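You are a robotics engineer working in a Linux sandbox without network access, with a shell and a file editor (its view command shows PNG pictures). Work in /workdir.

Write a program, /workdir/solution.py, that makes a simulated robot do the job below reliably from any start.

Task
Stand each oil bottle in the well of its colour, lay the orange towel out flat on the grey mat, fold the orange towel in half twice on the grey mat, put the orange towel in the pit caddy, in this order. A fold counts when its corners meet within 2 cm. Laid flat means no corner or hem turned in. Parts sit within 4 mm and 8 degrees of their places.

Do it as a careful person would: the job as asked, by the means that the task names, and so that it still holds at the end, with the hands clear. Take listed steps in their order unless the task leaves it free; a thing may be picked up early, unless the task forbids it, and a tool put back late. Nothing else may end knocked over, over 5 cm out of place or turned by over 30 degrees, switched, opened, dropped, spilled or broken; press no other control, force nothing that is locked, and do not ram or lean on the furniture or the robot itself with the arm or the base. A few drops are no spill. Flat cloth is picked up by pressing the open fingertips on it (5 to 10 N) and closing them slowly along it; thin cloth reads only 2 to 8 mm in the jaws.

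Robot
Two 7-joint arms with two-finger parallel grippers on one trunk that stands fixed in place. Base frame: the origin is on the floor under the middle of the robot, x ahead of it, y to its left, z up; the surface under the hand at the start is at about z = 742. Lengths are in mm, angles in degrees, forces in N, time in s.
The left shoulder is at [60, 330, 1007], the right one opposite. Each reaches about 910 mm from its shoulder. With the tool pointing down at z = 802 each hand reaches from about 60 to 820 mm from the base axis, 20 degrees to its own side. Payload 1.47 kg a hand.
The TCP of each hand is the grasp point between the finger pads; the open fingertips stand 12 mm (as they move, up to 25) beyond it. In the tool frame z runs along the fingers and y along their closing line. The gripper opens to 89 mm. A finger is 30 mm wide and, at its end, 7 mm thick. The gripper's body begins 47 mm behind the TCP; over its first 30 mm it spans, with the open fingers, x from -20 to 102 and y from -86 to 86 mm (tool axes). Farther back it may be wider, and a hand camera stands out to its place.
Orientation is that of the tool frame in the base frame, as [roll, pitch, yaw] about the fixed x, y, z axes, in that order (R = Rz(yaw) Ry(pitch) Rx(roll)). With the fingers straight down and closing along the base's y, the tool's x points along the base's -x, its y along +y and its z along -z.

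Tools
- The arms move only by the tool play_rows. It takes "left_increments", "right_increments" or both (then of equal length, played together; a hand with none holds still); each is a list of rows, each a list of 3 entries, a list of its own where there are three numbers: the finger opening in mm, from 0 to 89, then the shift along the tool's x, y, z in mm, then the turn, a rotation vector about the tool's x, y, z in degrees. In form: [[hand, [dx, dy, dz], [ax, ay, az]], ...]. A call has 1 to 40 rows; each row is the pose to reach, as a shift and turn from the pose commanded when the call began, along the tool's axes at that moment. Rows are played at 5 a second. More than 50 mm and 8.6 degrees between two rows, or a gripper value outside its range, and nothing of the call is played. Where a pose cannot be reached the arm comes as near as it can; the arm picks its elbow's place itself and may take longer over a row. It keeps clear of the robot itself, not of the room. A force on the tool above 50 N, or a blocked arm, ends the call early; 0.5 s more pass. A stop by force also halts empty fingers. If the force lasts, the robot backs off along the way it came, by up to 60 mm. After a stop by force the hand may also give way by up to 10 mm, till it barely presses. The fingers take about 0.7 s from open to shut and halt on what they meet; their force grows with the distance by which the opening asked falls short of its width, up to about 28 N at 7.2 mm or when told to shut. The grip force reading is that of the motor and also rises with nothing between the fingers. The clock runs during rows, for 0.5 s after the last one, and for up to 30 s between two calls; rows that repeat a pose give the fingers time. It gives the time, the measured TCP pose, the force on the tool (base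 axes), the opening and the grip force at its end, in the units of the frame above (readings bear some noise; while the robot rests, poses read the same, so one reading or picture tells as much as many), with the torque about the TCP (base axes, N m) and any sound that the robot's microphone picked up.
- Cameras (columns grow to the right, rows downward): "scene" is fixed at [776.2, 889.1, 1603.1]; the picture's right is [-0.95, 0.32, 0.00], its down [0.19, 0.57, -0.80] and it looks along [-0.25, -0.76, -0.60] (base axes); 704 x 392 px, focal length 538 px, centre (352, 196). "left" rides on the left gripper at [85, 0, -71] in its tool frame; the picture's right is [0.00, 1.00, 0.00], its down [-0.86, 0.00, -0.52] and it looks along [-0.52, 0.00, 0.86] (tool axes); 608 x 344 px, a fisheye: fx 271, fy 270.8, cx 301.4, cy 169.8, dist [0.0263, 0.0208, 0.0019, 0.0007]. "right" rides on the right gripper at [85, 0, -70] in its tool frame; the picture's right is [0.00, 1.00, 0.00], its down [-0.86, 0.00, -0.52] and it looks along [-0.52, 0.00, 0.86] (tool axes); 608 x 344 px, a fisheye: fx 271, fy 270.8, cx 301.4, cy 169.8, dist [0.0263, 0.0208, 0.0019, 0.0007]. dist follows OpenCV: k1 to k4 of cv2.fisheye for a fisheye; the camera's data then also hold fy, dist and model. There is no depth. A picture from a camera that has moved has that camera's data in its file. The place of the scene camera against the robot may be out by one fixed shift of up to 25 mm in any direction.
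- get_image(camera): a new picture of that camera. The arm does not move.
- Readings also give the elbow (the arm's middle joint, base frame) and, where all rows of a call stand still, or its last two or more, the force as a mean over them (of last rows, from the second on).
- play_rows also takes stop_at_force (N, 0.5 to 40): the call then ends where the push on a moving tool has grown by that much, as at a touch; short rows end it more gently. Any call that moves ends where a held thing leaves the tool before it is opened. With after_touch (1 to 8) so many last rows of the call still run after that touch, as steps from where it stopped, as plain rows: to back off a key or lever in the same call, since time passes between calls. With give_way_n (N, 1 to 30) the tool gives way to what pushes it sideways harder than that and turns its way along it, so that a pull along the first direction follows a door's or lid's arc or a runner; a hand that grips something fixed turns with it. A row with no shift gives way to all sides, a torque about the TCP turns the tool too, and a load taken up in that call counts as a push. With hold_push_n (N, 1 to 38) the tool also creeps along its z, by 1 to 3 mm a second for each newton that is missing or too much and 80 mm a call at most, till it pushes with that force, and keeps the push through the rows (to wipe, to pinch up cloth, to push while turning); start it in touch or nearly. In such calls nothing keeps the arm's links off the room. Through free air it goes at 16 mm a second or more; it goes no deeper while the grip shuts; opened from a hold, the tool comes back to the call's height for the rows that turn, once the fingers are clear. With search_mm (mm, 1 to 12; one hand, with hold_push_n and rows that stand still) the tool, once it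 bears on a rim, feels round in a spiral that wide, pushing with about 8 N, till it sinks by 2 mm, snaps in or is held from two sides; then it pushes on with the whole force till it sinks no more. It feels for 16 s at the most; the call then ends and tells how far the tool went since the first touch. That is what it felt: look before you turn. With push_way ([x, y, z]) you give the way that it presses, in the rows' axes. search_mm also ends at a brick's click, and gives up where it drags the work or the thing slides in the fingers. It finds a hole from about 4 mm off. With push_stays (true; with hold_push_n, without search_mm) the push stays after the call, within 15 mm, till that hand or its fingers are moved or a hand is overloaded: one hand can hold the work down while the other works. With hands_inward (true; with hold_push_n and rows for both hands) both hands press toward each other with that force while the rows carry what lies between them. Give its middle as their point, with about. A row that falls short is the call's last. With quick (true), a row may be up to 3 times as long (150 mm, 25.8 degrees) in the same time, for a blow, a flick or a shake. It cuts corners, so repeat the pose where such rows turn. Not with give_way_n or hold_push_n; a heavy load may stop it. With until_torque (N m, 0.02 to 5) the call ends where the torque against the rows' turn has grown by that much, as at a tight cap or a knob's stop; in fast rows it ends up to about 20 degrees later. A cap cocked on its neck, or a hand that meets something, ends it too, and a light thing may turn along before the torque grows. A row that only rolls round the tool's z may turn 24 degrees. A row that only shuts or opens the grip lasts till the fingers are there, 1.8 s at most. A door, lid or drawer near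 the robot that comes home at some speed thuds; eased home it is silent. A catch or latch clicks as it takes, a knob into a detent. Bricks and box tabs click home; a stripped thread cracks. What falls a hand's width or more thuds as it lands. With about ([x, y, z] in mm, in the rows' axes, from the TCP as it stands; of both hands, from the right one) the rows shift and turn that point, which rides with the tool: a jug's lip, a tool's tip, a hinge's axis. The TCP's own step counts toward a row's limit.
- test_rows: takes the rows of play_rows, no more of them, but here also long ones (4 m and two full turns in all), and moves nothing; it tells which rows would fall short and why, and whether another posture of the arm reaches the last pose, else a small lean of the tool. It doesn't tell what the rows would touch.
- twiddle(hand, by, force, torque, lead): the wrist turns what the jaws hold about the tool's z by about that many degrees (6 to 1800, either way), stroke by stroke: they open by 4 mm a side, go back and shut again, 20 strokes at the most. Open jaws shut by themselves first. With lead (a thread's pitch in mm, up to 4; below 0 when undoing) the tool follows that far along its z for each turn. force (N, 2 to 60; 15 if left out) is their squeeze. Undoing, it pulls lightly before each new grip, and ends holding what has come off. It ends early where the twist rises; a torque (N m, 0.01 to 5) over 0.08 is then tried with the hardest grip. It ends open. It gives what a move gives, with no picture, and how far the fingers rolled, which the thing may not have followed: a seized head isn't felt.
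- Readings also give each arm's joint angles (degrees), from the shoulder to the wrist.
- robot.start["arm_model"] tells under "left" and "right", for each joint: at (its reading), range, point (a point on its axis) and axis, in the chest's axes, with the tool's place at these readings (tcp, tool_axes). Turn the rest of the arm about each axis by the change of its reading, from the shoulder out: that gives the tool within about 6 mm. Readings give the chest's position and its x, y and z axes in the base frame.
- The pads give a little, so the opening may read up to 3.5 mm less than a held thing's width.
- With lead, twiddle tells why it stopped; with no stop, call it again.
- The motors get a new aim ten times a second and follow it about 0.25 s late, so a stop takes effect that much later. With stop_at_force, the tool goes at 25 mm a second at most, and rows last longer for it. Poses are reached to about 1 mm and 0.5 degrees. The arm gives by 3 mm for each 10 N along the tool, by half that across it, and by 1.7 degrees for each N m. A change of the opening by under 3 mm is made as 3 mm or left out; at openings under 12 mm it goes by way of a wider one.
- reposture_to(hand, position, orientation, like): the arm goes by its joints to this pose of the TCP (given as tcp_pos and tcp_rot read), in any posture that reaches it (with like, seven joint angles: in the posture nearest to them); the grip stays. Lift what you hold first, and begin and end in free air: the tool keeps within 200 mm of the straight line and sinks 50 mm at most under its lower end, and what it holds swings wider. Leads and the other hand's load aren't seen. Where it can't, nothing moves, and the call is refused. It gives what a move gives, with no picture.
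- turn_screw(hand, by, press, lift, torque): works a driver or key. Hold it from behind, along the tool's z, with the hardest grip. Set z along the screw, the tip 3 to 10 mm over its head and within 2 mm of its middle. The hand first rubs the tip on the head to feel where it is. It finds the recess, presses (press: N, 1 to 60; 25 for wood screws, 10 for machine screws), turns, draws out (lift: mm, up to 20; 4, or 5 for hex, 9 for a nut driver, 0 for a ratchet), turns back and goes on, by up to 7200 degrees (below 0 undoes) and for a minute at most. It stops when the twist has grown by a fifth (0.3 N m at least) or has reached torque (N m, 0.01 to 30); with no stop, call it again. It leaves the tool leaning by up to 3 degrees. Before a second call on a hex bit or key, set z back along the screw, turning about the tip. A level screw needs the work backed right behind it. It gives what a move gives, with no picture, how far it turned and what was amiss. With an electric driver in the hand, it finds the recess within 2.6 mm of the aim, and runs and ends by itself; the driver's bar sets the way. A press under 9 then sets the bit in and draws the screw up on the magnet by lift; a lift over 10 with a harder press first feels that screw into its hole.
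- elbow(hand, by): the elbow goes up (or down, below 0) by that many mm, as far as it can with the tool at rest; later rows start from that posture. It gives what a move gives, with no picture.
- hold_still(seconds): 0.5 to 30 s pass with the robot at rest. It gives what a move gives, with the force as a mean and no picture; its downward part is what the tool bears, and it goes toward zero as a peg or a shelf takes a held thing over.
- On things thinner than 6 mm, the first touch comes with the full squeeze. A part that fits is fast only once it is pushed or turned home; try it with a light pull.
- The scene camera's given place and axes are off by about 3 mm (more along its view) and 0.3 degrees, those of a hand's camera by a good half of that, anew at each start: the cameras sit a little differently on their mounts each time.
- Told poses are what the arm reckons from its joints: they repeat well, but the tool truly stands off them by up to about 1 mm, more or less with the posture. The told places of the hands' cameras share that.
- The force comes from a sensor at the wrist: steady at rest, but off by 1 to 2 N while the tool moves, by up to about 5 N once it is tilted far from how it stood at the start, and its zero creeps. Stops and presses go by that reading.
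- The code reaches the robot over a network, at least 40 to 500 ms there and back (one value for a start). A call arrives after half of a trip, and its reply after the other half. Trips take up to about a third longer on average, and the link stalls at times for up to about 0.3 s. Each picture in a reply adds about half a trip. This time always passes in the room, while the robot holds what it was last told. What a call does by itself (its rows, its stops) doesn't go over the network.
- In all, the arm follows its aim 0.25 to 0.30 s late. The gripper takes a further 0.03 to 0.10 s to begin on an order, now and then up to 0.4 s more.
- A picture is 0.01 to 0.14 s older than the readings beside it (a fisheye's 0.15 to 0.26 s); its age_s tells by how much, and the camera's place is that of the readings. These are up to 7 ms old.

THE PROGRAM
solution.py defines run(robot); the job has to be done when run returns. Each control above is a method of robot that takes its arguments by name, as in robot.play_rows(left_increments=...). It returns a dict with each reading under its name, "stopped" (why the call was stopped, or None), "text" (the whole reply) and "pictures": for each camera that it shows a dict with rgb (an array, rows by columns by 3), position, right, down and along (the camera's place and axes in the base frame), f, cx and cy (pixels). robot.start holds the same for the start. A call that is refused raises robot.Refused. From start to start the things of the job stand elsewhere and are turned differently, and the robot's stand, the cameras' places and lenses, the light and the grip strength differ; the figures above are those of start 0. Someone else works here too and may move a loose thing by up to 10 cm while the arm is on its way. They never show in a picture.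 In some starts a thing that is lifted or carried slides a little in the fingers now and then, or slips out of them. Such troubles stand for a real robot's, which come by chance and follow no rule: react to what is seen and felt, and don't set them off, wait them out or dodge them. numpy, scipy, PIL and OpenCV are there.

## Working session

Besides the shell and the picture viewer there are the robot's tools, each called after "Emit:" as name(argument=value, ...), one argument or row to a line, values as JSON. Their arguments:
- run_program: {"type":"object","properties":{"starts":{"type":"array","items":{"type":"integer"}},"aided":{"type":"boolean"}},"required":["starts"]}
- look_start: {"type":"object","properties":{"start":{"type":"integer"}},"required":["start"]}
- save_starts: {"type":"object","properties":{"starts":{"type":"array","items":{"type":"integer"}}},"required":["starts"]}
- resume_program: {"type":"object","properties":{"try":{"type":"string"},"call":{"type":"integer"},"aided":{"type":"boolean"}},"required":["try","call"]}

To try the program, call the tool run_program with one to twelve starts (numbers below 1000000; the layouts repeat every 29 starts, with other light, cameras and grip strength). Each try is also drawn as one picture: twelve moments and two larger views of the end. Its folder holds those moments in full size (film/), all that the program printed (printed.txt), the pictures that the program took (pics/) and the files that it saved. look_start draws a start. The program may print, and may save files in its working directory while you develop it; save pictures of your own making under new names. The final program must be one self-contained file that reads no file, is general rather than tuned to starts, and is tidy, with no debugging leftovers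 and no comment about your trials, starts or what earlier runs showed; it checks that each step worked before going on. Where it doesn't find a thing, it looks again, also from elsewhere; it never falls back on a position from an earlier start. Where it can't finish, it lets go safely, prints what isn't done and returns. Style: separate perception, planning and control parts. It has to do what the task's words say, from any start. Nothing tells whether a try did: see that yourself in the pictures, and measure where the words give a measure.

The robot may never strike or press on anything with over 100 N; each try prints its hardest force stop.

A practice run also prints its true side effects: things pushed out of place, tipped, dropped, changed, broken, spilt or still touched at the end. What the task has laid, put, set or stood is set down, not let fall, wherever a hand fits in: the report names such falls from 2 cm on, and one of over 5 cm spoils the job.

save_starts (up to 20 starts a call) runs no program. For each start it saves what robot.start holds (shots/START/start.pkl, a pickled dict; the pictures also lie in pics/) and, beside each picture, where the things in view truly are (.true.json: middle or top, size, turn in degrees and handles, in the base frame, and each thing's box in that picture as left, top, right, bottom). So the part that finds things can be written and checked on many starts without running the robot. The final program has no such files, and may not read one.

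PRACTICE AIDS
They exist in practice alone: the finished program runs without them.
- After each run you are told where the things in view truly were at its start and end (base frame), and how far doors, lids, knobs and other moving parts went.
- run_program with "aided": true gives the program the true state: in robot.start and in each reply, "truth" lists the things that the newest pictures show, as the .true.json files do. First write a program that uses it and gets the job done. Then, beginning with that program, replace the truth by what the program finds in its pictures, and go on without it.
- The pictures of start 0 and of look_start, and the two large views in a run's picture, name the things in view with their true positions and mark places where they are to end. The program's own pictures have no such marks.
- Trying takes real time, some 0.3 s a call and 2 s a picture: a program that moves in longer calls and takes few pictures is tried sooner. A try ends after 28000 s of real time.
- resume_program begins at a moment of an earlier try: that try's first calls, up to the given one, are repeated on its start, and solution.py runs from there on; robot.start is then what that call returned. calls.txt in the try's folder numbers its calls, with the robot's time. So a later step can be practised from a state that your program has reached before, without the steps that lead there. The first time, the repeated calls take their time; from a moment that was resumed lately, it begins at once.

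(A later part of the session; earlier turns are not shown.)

```bash
cd /workdir; cat src/c_plan2.py src/c_plan3.py
```

```text
# ---------------------------------------------------------------------------- clearances

Room = namedtuple("Room", "caddy mat")


def balls(hand, pose):
    """Centres and radii of balls that cover a hand, its wrist and its forearm."""
    finger = pose.grip / 2 + 2.0
    shape = np.array([[0, -finger, 5, 16], [0, finger, 5, 16], [0, -finger - 6, -28, 20],
                      [0, finger + 6, -28, 20], [0, -62, -66, 25], [0, 62, -66, 25],
                      [0, 0, -72, 32], [45, 0, -72, 27], [82, 0, -72, 26], [0, 0, -135, 50],
                      [0, 0, -190, 50], [0, 0, -WRIST_TO_TCP, 60]], float)
    centres = pose.pos + rotation(pose).apply(shape[:, :3])
    back = [*-way(bearing(hand, centres[-1])), 0.35]
    forearm = centres[-1] + np.outer([76, 150, 225, 300], back)
    return np.vstack([centres, forearm]), np.append(shape[:, 3], [62.0] * 4)


def gap_between(poses):
    """The clearance between the two arms."""
    (a, a_radii), (b, b_radii) = (balls(hand, poses[hand]) for hand in HANDS)
    return float((np.linalg.norm(a[:, None] - b, axis=2) - a_radii[:, None] - b_radii).min())


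def gap_to_room(caddy, hand, pose):
    """The clearance from an arm to the caddy and its bottles, and from all but the fingers to the table."""
    centres, radii = balls(hand, pose)
    offsets = (centres[:, :2] - caddy.middle) @ np.transpose([caddy.inward, caddy.row])
    to_walls = np.abs(offsets - [WELLS_TO_MIDDLE, 0.0]) - np.array(CADDY_SIZE) / 2
    to_bottles = np.abs(offsets) - [BOTTLE_RADIUS, 2 * WELL_PITCH + BOTTLE_RADIUS]
    gaps = [np.linalg.norm(np.column_stack([level, centres[:, 2] - top]).clip(0), axis=1) - radii
            for level, top in ((to_walls, RIM + 4.0), (to_bottles, FLOOR + BOTTLE_HEIGHT))]
    return float(min(np.min(gaps), (centres[:, 2] - radii)[4:].min() - TABLE))


def least_gap(start, legs):
    """The least clearance between the arms on their way through poses."""
    poses, gaps = dict(start), []
    for leg in legs:
        gaps += [gap_between({h: blend(h, poses[h], leg.get(h, poses[h]), share) for h in HANDS})
                 for share in np.linspace(0.125, 1.0, 8)]
        poses.update(leg)
    return min(gaps)


def plan_travel(now, goals):
    """Legs that take the hands to their goals through free air without meeting each other."""
    ends = {**now, **goals}
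    singly = [[{hand: goals[hand]} for hand in order if hand in goals] for order in (HANDS, HANDS[::-1])]
    aside = [[{a: rest_pose(a)}, {b: ends[b]}] + ([{a: goals[a]}] if a in goals else [])
             for a, b in (HANDS, HANDS[::-1]) if b in goals]
    apart = [[{hand: rest_pose(hand) for hand in HANDS}, goals]]
    options = [[goals]] + singly + aside + apart
    wanted = min(40.0, gap_between(now) - 1.0, gap_between(ends) - 1.0 if len(goals) == 2 else 40.0)
    return max(options, key=lambda legs: min(least_gap(now, legs), wanted))


def awkwardness(room, hand, pose):
    """The cost of a pose; over 10 where the arm can't take it or would come near something.

    The farther the robot stands from the table, the less room its elbows have behind it.
    """
    too_near = max(225.0, -room.mat.depth(np.zeros(2)) - 60.0) - norm(wrist_of(hand, pose)[0][:2])
    return (norm(pose.lean) / 25.0 + (abs(roll(hand, pose)) / 150.0) ** 4
            + max(abs(roll(hand, pose)) - 145.0, 0.0) + max(too_near, 0.0) + max(too_near / 60.0 + 1.0, 0.0)
            + max(stretch(hand, pose) - FULL_STRETCH, 0.0)
            + 2.0 * max(12.0 - gap_to_room(room.caddy, hand, pose), 0.0)
            + 2.0 * max(RIGHT_LIMIT + 16.0 - room.mat.side(balls(hand, pose)[0][:2, :2]).min(), 0.0))


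# --------------------------------------------------------------------- spreading the towel

class Pinch(namedtuple("Pinch", "pose slide scoop", defaults=[0.0])):
    """The open hand on the cloth, the way that it slides while it shuts, and how many degrees
    it leans into that way meanwhile."""

    def shut(self, pressed):
        """The pose at the end, given the one in which the open fingers press on the cloth."""
        rise = norm(self.slide) * np.tan(np.radians(norm(pressed.lean))) if self.scoop else 0.0
        end = pressed._replace(pos=fingertip(pressed), lean=pressed.lean + self.scoop * unit(self.slide), grip=0.0)
        return by_fingertip(shifted(end, self.slide, rise))


Hold = namedtuple("Hold", "places span stale")
Hold.__doc__ = "Where the hands let go, how far apart, and for how many rounds the towel has opened no more."


class Pair(namedtuple("Pair", "yaws span out slant")):
    """Two hands whose fingertips hold the towel `span` apart, across the heading `out`.

    `yaws` gives the yaw of each against that heading; they lean toward each other by `slant`.
    """

    def at(self, middle, z):
        left = left_of(way(self.out))
        return {hand: within_reach(hand, pose_at(middle + side * self.span / 2 * left, z,
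                                                 self.out + self.yaws[hand], 0.0, -side * self.slant * left))
                for hand, side in zip(HANDS, (1.0, -1.0))}


def pair_of(poses, slant=0.0):
    across = (fingertip(poses["left"]) - fingertip(poses["right"]))[:2]
    out = heading(across) - 90.0
    return Pair({hand: wrap(pose.yaw - out) for hand, pose in poses.items()}, norm(across), out, slant)


def middle_of(poses):
    return np.mean([fingertip(pose)[:2] for pose in poses.values()], axis=0)


def pinch_at(hand, xy, yaw, opening, slide=(0.0, 0.0), pitch=0.0):
    """A pinch with both fingertips on the table: for reach, it may only tip about its closing line."""
    outward = np.sign(way(yaw) @ way(bearing(hand, xy)))
    for extra in range(0, 31, 2):
        tilt = np.clip(pitch + outward * extra, -30.0, 30.0)
        pose = by_fingertip(pose_at(xy + np.clip(0.6 * tilt, -7.0, 7.0) * way(yaw), TABLE, yaw,
                                    opening, tilt * way(yaw)))
        if stretch(hand, pose) < EASY_STRETCH:
            break
    return Pinch(pose, np.array(slide, float))


def approach(pinches):
    """The poses from which the hands come down on the cloth."""
    return {hand: drawn_in(hand, shifted(pinch.pose, z=150.0)) for hand, pinch in pinches.items()}


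def clear_side(room, front, length, width):
    """How far to the left of the mat's middle the towel can lie, clear of the caddy."""
    wells = np.array([room.caddy.well(colour) for colour in room.caddy.order])
    for side in np.arange(200.0 - width / 2, width / 2 - 240.0, -5.0):
        hem = np.linspace(*(room.mat.place(front + depth, side + width / 2) for depth in (0.0, length)), 20)
        if (min(room.caddy.distance(xy) for xy in hem) > 30.0
                and np.linalg.norm(hem[:14, None] - wells, axis=2).min() > 90.0):
            break
    return float(side)


def plan_lift(mat, poses, slant):
    """Legs that lift the towel with both hands and bring it over the front of the mat."""
    middle, front = middle_of(poses), mat.place(110.0, 0.0)
    raised = {hand: drawn_in(hand, shifted(pose, z=170.0)._replace(grip=0.0)) for hand, pose in poses.items()}
    square = pair_of(poses, slant)._replace(out=heading(mat.out))
    return [raised, square.at((middle + front) / 2, CARRY), square.at(front, CARRY)]


def can_lift(mat, pinches, slant):
    """Whether both hands can pinch, lift and lay without meeting or winding a wrist round."""
    poses = {hand: pinch.pose for hand, pinch in pinches.items()}
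    if gap_between(poses) < 18.0:
        return False
    legs = [poses] + plan_lift(mat, poses, slant)
    legs.append(pair_of(legs[-1], slant).at(mat.place(300.0, -40.0), TABLE + 30.0))
    rolls = np.array([[roll(hand, leg[hand]) for hand in HANDS] for leg in legs])
    return (np.abs(rolls).max() < 148.0 and np.abs(np.diff(rolls, axis=0)).max() < 150.0
            and least_gap(approach(pinches), legs) > 18.0)


def straddles(room, hand, tip, inset):
    """Ways in which a hand can take a tip of the towel between its fingers, with their costs."""
    xy, opening = tip.xy + inset * tip.inward, 38.0 + inset
    for _ in range(12):
        fingers = xy + np.outer([-0.5, 0.5], opening * left_of(tip.inward))
        if room.mat.depth(fingers).min() < -12.0 or room.mat.side(fingers).min() < RIGHT_LIMIT + 20.0:
            xy, opening = xy + 3.0 * tip.inward, min(opening + 5.0, 86.0)
    moved = norm(xy - tip.xy) - inset
    options = [(abs(skew) / 50.0, pinch_at(hand, xy, heading(tip.inward) + turn + skew, opening, pitch=pitch))
               for turn, skew, pitch in product((0.0, 180.0), (0.0, 30.0, -30.0), (0.0, 20.0, -20.0))]
    return [(cost + moved / 20.0 + awkwardness(room, hand, pinch.pose), pinch) for cost, pinch in options]


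def hem_pinches(room, hand, tip, along):
    """Ways in which a hand can gather a square corner along one of its hems, with their costs."""
    inward = left_of(along) * np.sign(left_of(along) @ tip.inward)
    xy = tip.xy + 11.0 * inward + 19.0 * along
    if not (85.0 < tip.angle < 118.0 and 0.5 < along @ tip.inward < 0.87 and room.mat.depth(tip.xy) > -12.0):
        return []
    options = [pinch_at(hand, xy, heading(inward) + turn, 42.0, 16.0 * along, pitch)
               for turn, pitch in product((0.0, 180.0), (0.0, 13.0, -13.0, 24.0, -24.0))]
    return [(awkwardness(room, hand, pinch.pose), pinch) for pinch in options]


def doubt(tip):
    """True corners are mostly sharp, and the stripe runs far from them."""
    return max(tip.angle - 108.0, 0.0) / 8.0 + 2.0 * np.clip((60.0 - tip.to_stripe) / 30.0, 0.0, 1.0)


def promise(edge, lengthwise):
    """What holding an edge by its ends is worth: a short hem most, part of a long hem least."""
    straight = np.clip((0.25 - edge.bulge / edge.length) / 0.15, 0.0, 1.0)
    worth = (1.5 * straight * (edge.length < 395.0) - max(220.0 - edge.length, 0.0) / 30.0
             + min(edge.length, 300.0) / 200.0 - 2.0 * lengthwise * (edge.length < 330.0))
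    if edge.stripe_off is not None and edge.length < 290.0:
        worth += 3.0 * (np.clip((80.0 - abs(edge.stripe_off)) / 35.0, 0.0, 1.0) * (0.5 + 0.5 * straight)
                        * np.clip((50.0 - edge.stripe_slant) / 20.0, 0.0, 1.0))
    return worth


def repetition(last, left, right):
    """The cost of taking the towel once more in the way that has just led nowhere."""
    if last is None:
        return 0.0
    again = sum(np.linalg.norm(last.places - tip.xy, axis=1).min() < 75.0 for tip in (left, right))
    return 5.0 * (last.span > WIDE_HOLD and norm(left.xy - right.xy) > WIDE_HOLD) + 2.5 * last.stale * (again == 2)


def plan_tips(room, cloth, inset, last):
    """Pinches for both hands on the two most promising tips that they can take together."""
    tips, plans = cloth.tips(), []
    known = {(hand, tip.index): straddles(room, hand, tip, inset) for hand in HANDS for tip in tips}
    for left, right in permutations(tips, 2):
        across = left.xy - right.xy
        if norm(across) < 125.0 or unit(across) @ room.mat.left < -0.35:
            continue
        options = [[(cost + 0.8, pinch) for cost, pinch in known[hand, tip.index]]
                   + hem_pinches(room, hand, tip, along)
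                   for hand, tip, along in (("left", left, -unit(across)), ("right", right, unit(across)))]
        base = (doubt(left) + doubt(right) + repetition(last, left, right)
                - promise(cloth.edge(left, right), cloth.lengthwise(left.xy, right.xy)))
        base += 0.7 * (left_of(across) @ (left.inward + right.inward) > 0.0)
        plans += [(base + 0.4 * (cost + more), {"left": a, "right": b})
                  for (cost, a), (more, b) in product(*options) if max(cost, more) < 6.0]
    for cost, plan in sorted(plans, key=lambda entry: entry[0])[:3000]:
        if can_lift(room.mat, plan, TRAIL_SLANT):
            dbg('tips',[(r1(t.xy),round(t.angle)) for t in tips],round(cost,1))
            return plan
    return None


def plan_tip(room, cloth, inset):
    """A pinch for one hand on the likeliest corner."""
    options = [(doubt(tip) + cost + (hand == "left"), {hand: pinch}) for tip in cloth.tips() for hand in HANDS
               for cost, pinch in straddles(room, hand, tip, inset)]
    options += [(6.0 + awkwardness(room, hand, pinch.pose), {hand: pinch}) for hand in HANDS
                for pinch in (pinch_at(hand, cloth.middle, yaw, 60.0) for yaw in range(0, 360, 45))]
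    return min(options, key=lambda entry: entry[0])[1]


def plan_hem(room, cloth):
    """Pinches on the corners of a short hem that lies flat and doesn't face away from the robot."""
    for left, right in permutations(cloth.tips(), 2):
        edge, across = cloth.edge(left, right), unit(left.xy - right.xy)
        if (edge.stripe_off is None or not 222.0 < edge.length < 270.0 or edge.bulge > 12.0
                or abs(edge.stripe_off) > 28.0 or edge.stripe_slant > 8.0 or across @ room.mat.left < -0.3
                or left_of(across) @ left.inward > 0.0):
            continue
        options = hem_pinches(room, "left", left, -across), hem_pinches(room, "right", right, across)
        plans = [(cost + more, {"left": a, "right": b}) for (cost, a), (more, b) in product(*options)]
        for cost, plan in sorted(plans, key=lambda entry: entry[0]):
            if cost < 6.0 and can_lift(room.mat, plan, 0.0):
                return plan
    return None


def plan_trail(room, pair):
    """Legs that draw the hanging towel away from the robot, so that its free end trails.

    A wide hold is laid askew, which turns one of the short hems toward the robot.
    """
    mat, low, options = room.mat, TABLE + 25.0, []
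    hang = min(TOWEL_LENGTH * TOWEL_WIDTH / (pair.span + 45.0), TOWEL_LENGTH) - 15.0
    skew = TRAIL_SKEW if pair.span > WIDE_HOLD else 0.0
    for less, depth, side in product((0.0, 30.0, 60.0), (310.0, 285.0, 260.0), range(30, -101, -15)):
        laying = pair._replace(span=min(pair.span, 370.0) - less * (skew > 0.0), out=heading(mat.out) + skew)
        poses = laying.at(mat.place(depth, side), low)
        left, right = (fingertip(poses[hand])[:2] for hand in HANDS)
        faults = [-215.0 - mat.side(right), 55.0 - room.caddy.distance(left), norm(poses["left"].lean) - 42.0,
                  18.0 - gap_between(poses)]
        faults += [10.0 - gap_to_room(room.caddy, hand, pose._replace(grip=60.0)) for hand, pose in poses.items()]
        options.append((max(0.0, *faults), len(options), laying, depth, side))
        if not options[-1][0]:
            break
    fault, _, laying, depth, side = min(options)
    first, touch = 15.0 + laying.span / 2 * np.sin(np.radians(skew)), TABLE + hang
    travel = depth - first
    half = max(touch - 0.4 * travel, low + 0.45 * (touch - low))
    stops = [(first - 25.0, CARRY), (first - 25.0, min(touch + 45.0, CARRY)), (first, touch + 10.0), (first + 0.55 * travel, half),
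             (depth, max(half - 0.55 * travel, low + 10.0)), (depth, low + fault)]
    return [laying.at(mat.place(depth, side), z) for depth, z in stops]


def plan_lay(room, pair, length, width):
    """Legs that lay the towel flat toward the robot, and where its middle comes to lie."""
    front = FRONT if length > width else FRONT - 20.0
    side = clear_side(room, front, length, width)
    stops = ((length + 13.0, CARRY - TABLE), (length + 13.0, length - 2.0), (length - 69.0, length - 95.0),
             (105.0, 93.0), (15.0, 19.0), (-10.0, 5.0))
    return ([pair.at(room.mat.place(front + depth, side), TABLE + z) for depth, z in stops],
            room.mat.place(front + length / 2, side))


def plan_draw(mat, hand, pose):
    """Legs in which one hand lifts the towel and draws it out along the front of the mat."""
    toward, middle = (-1.0, 45.0) if hand == "right" else (1.0, 50.0)
    stops = [(pose.pos[:2], max(pose.pos[2], TABLE + 200.0)), (mat.place(80.0, middle - 170.0 * toward), CARRY + 20.0),
             (mat.place(100.0, middle + 160.0 * toward), TABLE + 95.0), (mat.place(100.0, middle + 170.0 * toward), TABLE + 25.0)]
    wrist = np.clip(roll(hand, pose), -120.0, 120.0)
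    return [{hand: within_reach(hand, pose_at(xy, z, bearing(hand, xy) + wrist, 0.0))} for xy, z in stops]
# ----------------------------------------------------------------------- folding the towel

def lies_ready(room, cloth):
    """Whether the flat towel lies lengthwise on the mat, where the hands can fold it."""
    box = cloth.box(room.mat.out)
    return (box.depth > box.width and box.out @ room.mat.out > 0.97 and room.mat.margin(cloth.outline) > 3.0
            and plan_halving(room, cloth) is not None)


def plan_halving(room, cloth):
    """Pinches that raise a ridge across the middle of the flat towel.

    The ridge runs a little askew, which shifts the upper layer to the left. The inner layer
    gains on the outer one in the bend of the second fold; so half of that goes to each side.
    """
    box = cloth.box(room.mat.out)
    corners = cloth.corners(box)
    across = way(heading(3.0 * unit(corners[3] - corners[2]) + left_of(box.out)) + SKEW)
    middle = corners.mean(0) + BIAS * box.out
    options = []
    for hand, side in zip(HANDS, (1.0, -1.0)):
        xy = middle + side * (cloth.reach(middle, side * across) - 22.0) * across
        pinches = (pinch_at(hand, xy, heading(across) + turn, 44.0) for turn in (0.0, 180.0))
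        options.append([(awkwardness(room, hand, pinch.pose), pinch) for pinch in pinches])
    plans = [(cost + more, {"left": a, "right": b}) for (cost, a), (more, b) in product(*options)
             if max(cost, more) < 6.0 and gap_between({"left": a.pose, "right": b.pose}) > 18.0]
    return min(plans, key=lambda entry: entry[0])[1] if plans else None


def edge_pinch(xy, inward, bite, tilt, scoop, turn):
    """A pinch on all layers of an edge: the outer finger stands on the mat beside it and
    sweeps it up against the inner one, which stands `bite` inside it and stays there."""
    opening = bite + BESIDE
    pose = pose_at(xy + (bite - opening / 2) * inward, TABLE, heading(inward) + turn, opening, tilt * inward)
    return Pinch(by_fingertip(pose), (opening / 2 - 4.0) * inward, scoop)


def plan_turnover(corner, out):
    """The right hand's pinch on the doubled towel's right edge, which ends at `corner`, and its
    arc to the left edge. The arc comes down steeply, so that no drooping corner is dragged under."""
    over = left_of(out)
    start = corner - 95.0 * out
    pinch = edge_pinch(start, over, 40.0, 12.0, 8.0, -90.0)
    radius = TURNOVER / 2 - 36.0
    arc = ((-0.85 * radius, 0.55 * radius, 9.0), (-0.5 * radius, 0.95 * radius, 2.0),
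           (0.0, 1.1 * radius + 8.0, -5.0), (0.55 * radius, 0.95 * radius + 14.0, -12.0),
           (0.92 * radius, 0.6 * radius + 20.0, -19.0), (radius + 6.0, 55.0, -22.0),
           (radius + 3.0, 38.0, -22.0), (radius, 26.0, -22.0))
    return pinch, [{"right": by_fingertip(pose_at(start + (TURNOVER / 2 + along) * over, TABLE + z,
                                                  pinch.pose.yaw, 0.0, lean * over))} for along, z, lean in arc]


def corner_pinch(room, corner, out):
    """The left hand's pinch on the packet's far left corner, where the towel's four corners lie."""
    pinches = (edge_pinch(corner, way(heading(out) - 135.0), 48.0, 14.0, 18.0, turn) for turn in (90.0, -90.0))
    turn = heading(room.caddy.inward) - heading(out)

    def cost(pinch):
        stowed = pose_at(room.caddy.tray + 60.0 * room.caddy.inward, TABLE, pinch.pose.yaw + turn, 0.0)
        return awkwardness(room, "left", pinch.pose) + max(abs(roll("left", stowed)) - 125.0, 0.0) / 3.0

    return min(pinches, key=cost)


def packet_side(room):
    """Where to lay the doubled towel, so that the hands have room to fold it again and to pick it up."""
    mat, far = room.mat, FRONT + PACKET[0]

    def cost(side):
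        pinch, legs = plan_turnover(mat.place(far, side - TOWEL_WIDTH / 2), mat.out)
        corner = mat.place(far, side + TOWEL_WIDTH / 2 + 10.0)
        opened = shifted(legs[-1]["right"], 30.0 * mat.left)._replace(grip=50.0)
        taking = shifted(corner_pinch(room, corner, mat.out).pose, 12.0 * mat.left)
        return (awkwardness(room, "right", pinch.pose) + awkwardness(room, "right", opened)
                + awkwardness(room, "left", taking) + abs(side - 40.0) / 100.0)

    return min(np.arange(-90.0, clear_side(room, FRONT, PACKET[0] + 30.0, TOWEL_WIDTH + 20.0) + 1.0, 5.0), key=cost)


def plan_doubling(room, poses):
    """Legs that lift the ridge till both halves hang, and legs that lay them down together."""
    pair, side = pair_of(poses), packet_side(room)
    square = pair._replace(out=heading(room.mat.out))
    stops = ((200.0, 198.0), (160.0, 153.0), (100.0, 98.0), (20.0, 25.0), (0.0, 8.0))
    legs = [square.at(room.mat.place(FRONT + 15.0 + depth, side), TABLE + z) for depth, z in stops]
    return [pair.at(middle_of(poses), TABLE + 208.0), legs[0]], legs[1:]


# ----------------------------------------------------------------------- stowing the towel

def along_diagonal(corner, out, turn, stops):
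    """Legs of the left hand, which holds the packet's corner, over the diagonal that starts there."""
    inward = way(heading(out) - 135.0)
    diagonal = -unit(PACKET @ [out, left_of(out)])
    return [{"left": within_reach("left", pose_at(corner + 42.0 * inward + along * diagonal, TABLE + z,
                                                  heading(inward) + turn, 0.0, 14.0 * inward))} for along, z in stops]


def plan_raising(corner, out, turn):
    """Legs that peel the packet off the mat by its corner, till it hangs higher than the bottles."""
    return along_diagonal(corner, out, turn, ((20.0, 75.0), (70.0, 145.0), (135.0, 260.0), (135.0, 345.0)))


def plan_lowering(caddy, turn):
    """Legs that lay the hanging packet along the tray, with the hand ending away from the bottles."""
    corner = caddy.tray + (PACKET / 2 - INSET) @ [caddy.inward, left_of(caddy.inward)]
    return along_diagonal(corner, caddy.inward, turn, ((135.0, 345.0), (145.0, 255.0), (150.0, 217.0), (120.0, 177.0),
                                                       (80.0, 118.0), (35.0, 65.0), (0.0, 28.0), (-20.0, 15.0)))
```

```bash
cd /workdir; cat src/d_ctl.py src/e_bottles.py
```

```text
# ======================================================================================
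# Control
# ======================================================================================

class Arms:
    """Plays poses on the robot and keeps its latest readings."""

    def __init__(self, robot):
        self.robot = robot
        self.reading = robot.start
        self.grip = {hand: 0.0 if robot.start[hand + "_grasp_force"] > 10 else self.width(hand)
                     for hand in HANDS}

    def turn(self, hand):
        return Rotation.from_euler("xyz", self.reading[hand + "_tcp_rot"], degrees=True)

    def pose(self, hand):
        return pose_from(self.reading[hand + "_tcp_pos"], self.turn(hand), self.grip[hand])

    def width(self, hand):
        return float(self.reading[hand + "_gripper_width"])

    def force(self, hand):
        return np.array(self.reading[hand + "_force"], float)

    def play(self, rows, **options):
        """One call: `rows` holds, for each row, the poses by hand. True if it ran to its end."""
        for hand in rows[0]:
            back, start = self.turn(hand).inv(), self.pose(hand).pos
            options[hand + "_increments"] = [
                [float(np.clip(row[hand].grip, 0.0, OPEN)),
                 back.apply(row[hand].pos - start).tolist(),
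                 (back * rotation(row[hand])).as_rotvec(degrees=True).tolist()] for row in rows]
        self.reading = self.robot.play_rows(**options)
        self.grip.update({hand: pose.grip for hand, pose in rows[-1].items()})
        return not self.reading["stopped"]

    def move(self, goals, step=45.0, least=1, rest=0, **options):
        """Takes hands through poses, in step with each other. True if nothing stopped them.

        `goals` gives a pose or a list of poses by hand, `step` the longest row, `least` the
        fewest rows from one pose to the next, and `rest` the rows of standing still at the end.
        """
        goals = {hand: [goal] if isinstance(goal, Pose) else list(goal)
                 for hand, goal in goals.items()}
        legs = [{hand: poses[min(i, len(poses) - 1)] for hand, poses in goals.items()}
                for i in range(max(map(len, goals.values())))]
        for _ in range(8):
            start, rows, leg_of_row = {hand: self.pose(hand) for hand in goals}, [], []
            for number, leg in enumerate(legs):
                count = max(least, *(rows_needed(h, start[h], leg[h], step) for h in leg))
                rows += [{h: blend(h, start[h], leg[h], k / count) for h in leg}
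                         for k in range(1, count + 1)]
                leg_of_row += [number] * count
                start = leg
            if len(rows) <= 40:
                return self.play((rows + rows[-1:] * rest)[:40], **options)
            if not self.play(rows[:40], **options):
                break
            legs = legs[leg_of_row[40]:]
        return False

    def travel(self, goals, rest=0):
        """Takes hands to poses through free air, each keeping out of the other's way."""
        legs = plan_travel({hand: self.pose(hand) for hand in HANDS}, goals)
        for leg in legs:
            self.move(leg, rest=rest if leg is legs[-1] else 0)
        for hand, goal in goals.items():
            if goal.pos[2] > TABLE + 220.0:
                self.straighten(hand)

    def shift(self, hands, xy=(0.0, 0.0), z=0.0, **options):
        return self.move({hand: shifted(self.pose(hand), xy, z) for hand in hands}, **options)

    def set_grip(self, hands, grip, least=1, **options):
        return self.move({hand: self.pose(hand)._replace(grip=grip) for hand in hands},
                         least=least, **options)

    def wait(self, seconds):
        self.reading = self.robot.hold_still(seconds=seconds)

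    def unwind(self, hand, pose):
        """Goes to a pose by the joints, ending with the elbow up and the wrist unwound."""
        side = -1.0 if hand == "left" else 1.0
        like = [side * bearing(hand, pose.pos), 10, 0, 100, 0, 80, -side * roll(hand, pose)]
        try:
            self.reading = self.robot.reposture_to(
                hand=hand, position=pose.pos.tolist(), like=like,
                orientation=rotation(pose).as_euler("xyz", degrees=True).tolist())
        except self.robot.Refused:
            self.move({hand: pose})

    def straighten(self, hand):
        """Unwinds an arm, in free air, whose elbow has wandered aside or whose joints have turned over."""
        pose, joints = self.pose(hand), self.reading[hand + "_joint angles"]
        swung = joints[0] - (-1.0 if hand == "left" else 1.0) * heading(wrist_of(hand, pose)[0])
        if abs(wrap(swung)) > 10.0 or abs(joints[2]) > 20.0:
            self.unwind(hand, pose)

    def picture(self, hand):
        picture = dict(self.robot.get_image(camera=hand)["pictures"][hand])
        for key in ("position", "right", "down", "along"):
            picture[key] = np.array(picture[key], float)
        picture["rgb"] = np.ascontiguousarray(picture["rgb"], np.uint8)
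        picture["covered"] = gripper_mask(picture, self.pose(hand)._replace(grip=self.width(hand)))
        return picture

    def look(self, hand, pose):
        """Goes to a pose, lets the picture catch up, and takes it."""
        self.travel({hand: pose}, rest=2)
        return self.picture(hand)


# ======================================================================================
# The job
# ======================================================================================

class GiveUp(Exception):
    """A step can't be finished."""


class Bottles:
    """Finds the caddy and stands the bottles in its wells."""

    SWEEP = ((600.0, 120.0), (740.0, 60.0), (580.0, -80.0), (660.0, 290.0), (450.0, 120.0))
    OPENING = 46.0

    def __init__(self, arms):
        self.arms = arms
        self.caddy = None
        self.standing = {}

    def read(self, picture, middle, held=None):
        """Updates the caddy and the bottles from a picture; also returns the rings in it."""
        rings = find_rings(picture, middle, 320.0)
        standing = find_standing(picture, middle, 320.0)
        standing.pop(held, None)
        if self.caddy:
            caddy = refit_caddy(self.caddy, rings, standing)
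        else:
            row = find_row(rings)
            caddy = row and read_caddy(picture, row)
        if caddy:
            self.caddy, self.standing = caddy, standing
        return bool(caddy), rings

    def survey(self, held=None):
        """Looks for the caddy where it was, then all over the table, and then at it closely."""
        def view(xy, height, turn=0.0):
            pose = view_pose("left", xy, height, bearing("left", xy) + turn)
            pose = pose._replace(grip=self.arms.grip["left"] if held else OPEN)
            return self.read(self.arms.look("left", pose), xy, held)

        def closely(turn=0.0):
            return view(self.caddy.tray - 70.0 * self.caddy.inward, 300.0, turn)[0]

        if self.caddy and closely():
            return
        for xy in self.SWEEP:
            found, rings = view(xy, 430.0)
            named = [ring.xy for ring in rings if ring.colour]
            for turn in (0.0, 50.0, -50.0):
                if not found and len(named) >= 2:
                    found = view(np.median(named, axis=0), 300.0, turn)[0]
            if found and (closely() or closely(50.0)):
                return
        raise GiveUp("the caddy was not found")

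    def left_to_do(self):
        return [colour for colour in self.caddy.order if colour not in self.standing
                or norm(self.standing[colour] - self.caddy.well(colour)) > 6.0]

    def holds(self, hand):
        return 20.0 < self.arms.width(hand) < 31.0

    def pick(self, grasp, colour):
        """Takes an upright bottle; returns where its foot is in the tool's frame, or None."""
        arms, hand, xy = self.arms, grasp.hand, self.standing[colour]

        def over(lift, grip=self.OPENING):
            return bottle_pose(grasp, xy, grasp.pick_yaw, lift, grip)

        picture = arms.look(hand, drawn_in(hand, over(OVER_BOTTLES)))
        seen = find_standing(picture, xy, 60.0).get(colour)
        if seen is None or norm(seen - xy) > 15.0:
            return None
        xy = self.standing[colour] = seen
        arms.move({hand: over(48.0)}, step=25.0)
        if arms.move({hand: over(0.0)}, step=5.0, stop_at_force=5.0):
            arms.set_grip([hand], 0.0, least=3)
            foot = arms.turn(hand).inv().apply([0.0, 0.0, FLOOR - arms.pose(hand).pos[2]])
            if self.holds(hand) and arms.move({hand: over(OVER_BOTTLES, 0.0)}, step=25.0):
                return foot
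        self.let_go(hand)
        return None

    def let_go(self, hand):
        self.arms.set_grip([hand], self.OPENING - 4.0, least=2)
        rise = FLOOR + GRIP_HEIGHT + OVER_BOTTLES - self.arms.pose(hand).pos[2]
        self.arms.shift([hand], z=max(rise, 0.0), step=25.0)

    def find_well(self, grasp, colour):
        """Carries a bottle over its well; returns the well's exact place."""
        for _ in range(3):
            well = self.caddy.well(colour)
            pose = bottle_pose(grasp, well, grasp.place_yaw, OVER_BOTTLES, 0.0)
            picture = self.arms.look(grasp.hand, drawn_in(grasp.hand, pose))
            if not self.holds(grasp.hand):
                break
            for ring in find_rings(picture, well, 60.0):
                if ring.colour in (colour, None) and norm(ring.xy - well) < 10.0:
                    return ring.xy
            self.survey(held=colour)
        return None

    def seat(self, grasp, colour, foot, well):
        """Lines the held bottle up with its well and lowers it in. True once it stands in it."""
        arms, hand = self.arms, grasp.hand
        across = way(grasp.place_yaw), left_of(way(grasp.place_yaw))
        seated = bottle_pose(grasp, well, grasp.place_yaw, 0.0, 0.0)
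        arms.move({hand: shifted(seated, z=RIM - FLOOR + 22.0)}, step=25.0)
        if not arms.move({hand: shifted(seated, z=RIM - FLOOR + 3.0)}, step=5.0, rest=2, stop_at_force=3.0):
            arms.shift([hand], z=4.0, rest=2)
        for trial in ((0, 0), (0, 0), (-1, 0), (1, 0), (0, 1), (0, -1), (-2, 0), (2, 0)):
            for _ in range(2):
                if not self.holds(hand):
                    return False
                place = arms.pose(hand).pos + arms.turn(hand).apply(foot)
                miss = miss_of_foot(arms.picture(hand), place, well, colour)
                if miss is None:
                    return False
                miss = miss + 1.1 * (np.array(trial) @ across)
                dbg('   miss',r1(np.array(across)@miss),trial)
                if norm(miss) < 0.5:
                    break
                arms.shift([hand], miss, rest=2)
                if norm(miss) < 2.0:
                    break
            above = arms.pose(hand)
            m0=np.array(arms.reading[hand+'_moment']); f0=arms.force(hand)
            ok=arms.shift([hand], z=-12.0, step=1.5, stop_at_force=3.0)
            if not ok:
                arms.wait(0.5); m=np.array(arms.reading[hand+'_moment'])-m0; f=arms.force(hand)-f0
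                dbg('   rim F',r1(f),'M',m.round(3),'contact',r1(np.array(across)@(np.array([-m[1],m[0]])*1000/f[2])))
            else:
                arms.shift([hand], z=seated.pos[2] - 4.0 - arms.pose(hand).pos[2], step=4.0, stop_at_force=5.0)
            if arms.pose(hand).pos[2] < seated.pos[2] + 12.0:
                print(colour[0],'in',trial,round(arms.pose(hand).pos[2]-seated.pos[2],1),end='; ')
                return True
            print('rim',end=' ')
            arms.shift([hand], z=above.pos[2] - arms.pose(hand).pos[2], rest=2)
        return False

    def put_back(self, grasp, xy):
        arms, hand = self.arms, grasp.hand
        print('put back',end=' ')
        arms.shift([hand], z=max(FLOOR + GRIP_HEIGHT + OVER_BOTTLES - arms.pose(hand).pos[2], 0.0))
        arms.move({hand: [bottle_pose(grasp, xy, grasp.pick_yaw, lift, 0.0) for lift in (OVER_BOTTLES, 30.0)]}, step=25.0)
        arms.move({hand: bottle_pose(grasp, xy, grasp.pick_yaw, -5.0, 0.0)}, step=4.0, stop_at_force=4.0)

    def stand(self, colour):
        grasp = plan_bottle(self.caddy, self.standing[colour], colour, ["left"])
        dbg(colour,grasp)
        foot = self.pick(grasp, colour)
        if foot is None:
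            print('no pick',colour,end=' ')
            return False
        home = np.array([self.caddy.row, self.caddy.inward]) @ (self.standing[colour] - self.caddy.middle)
        well = self.find_well(grasp, colour)
        done = well is not None and self.seat(grasp, colour, foot, well)
        if not done and self.holds(grasp.hand):
            self.put_back(grasp, self.caddy.middle + home @ [self.caddy.row, self.caddy.inward])
        self.let_go(grasp.hand)
        return done

    def stand_all(self):
        for _ in range(6):
            self.survey()
            colours = self.left_to_do()
            dbg('survey',self.caddy,self.standing,colours)
            if not colours:
                return
            missing=[c for c in colours if c not in self.standing]
            if missing: print('missing',missing)
            colours=[c for c in colours if c in self.standing]
            if not colours: break
            grasp = plan_bottle(self.caddy, self.caddy.tray, self.caddy.order[2], ["left"])
            for colour in colours if way(grasp.place_yaw) @ self.caddy.row > 0 else colours[::-1]:
                if not self.stand(colour):
                    break
        raise GiveUp("not every bottle stands in its well")
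```

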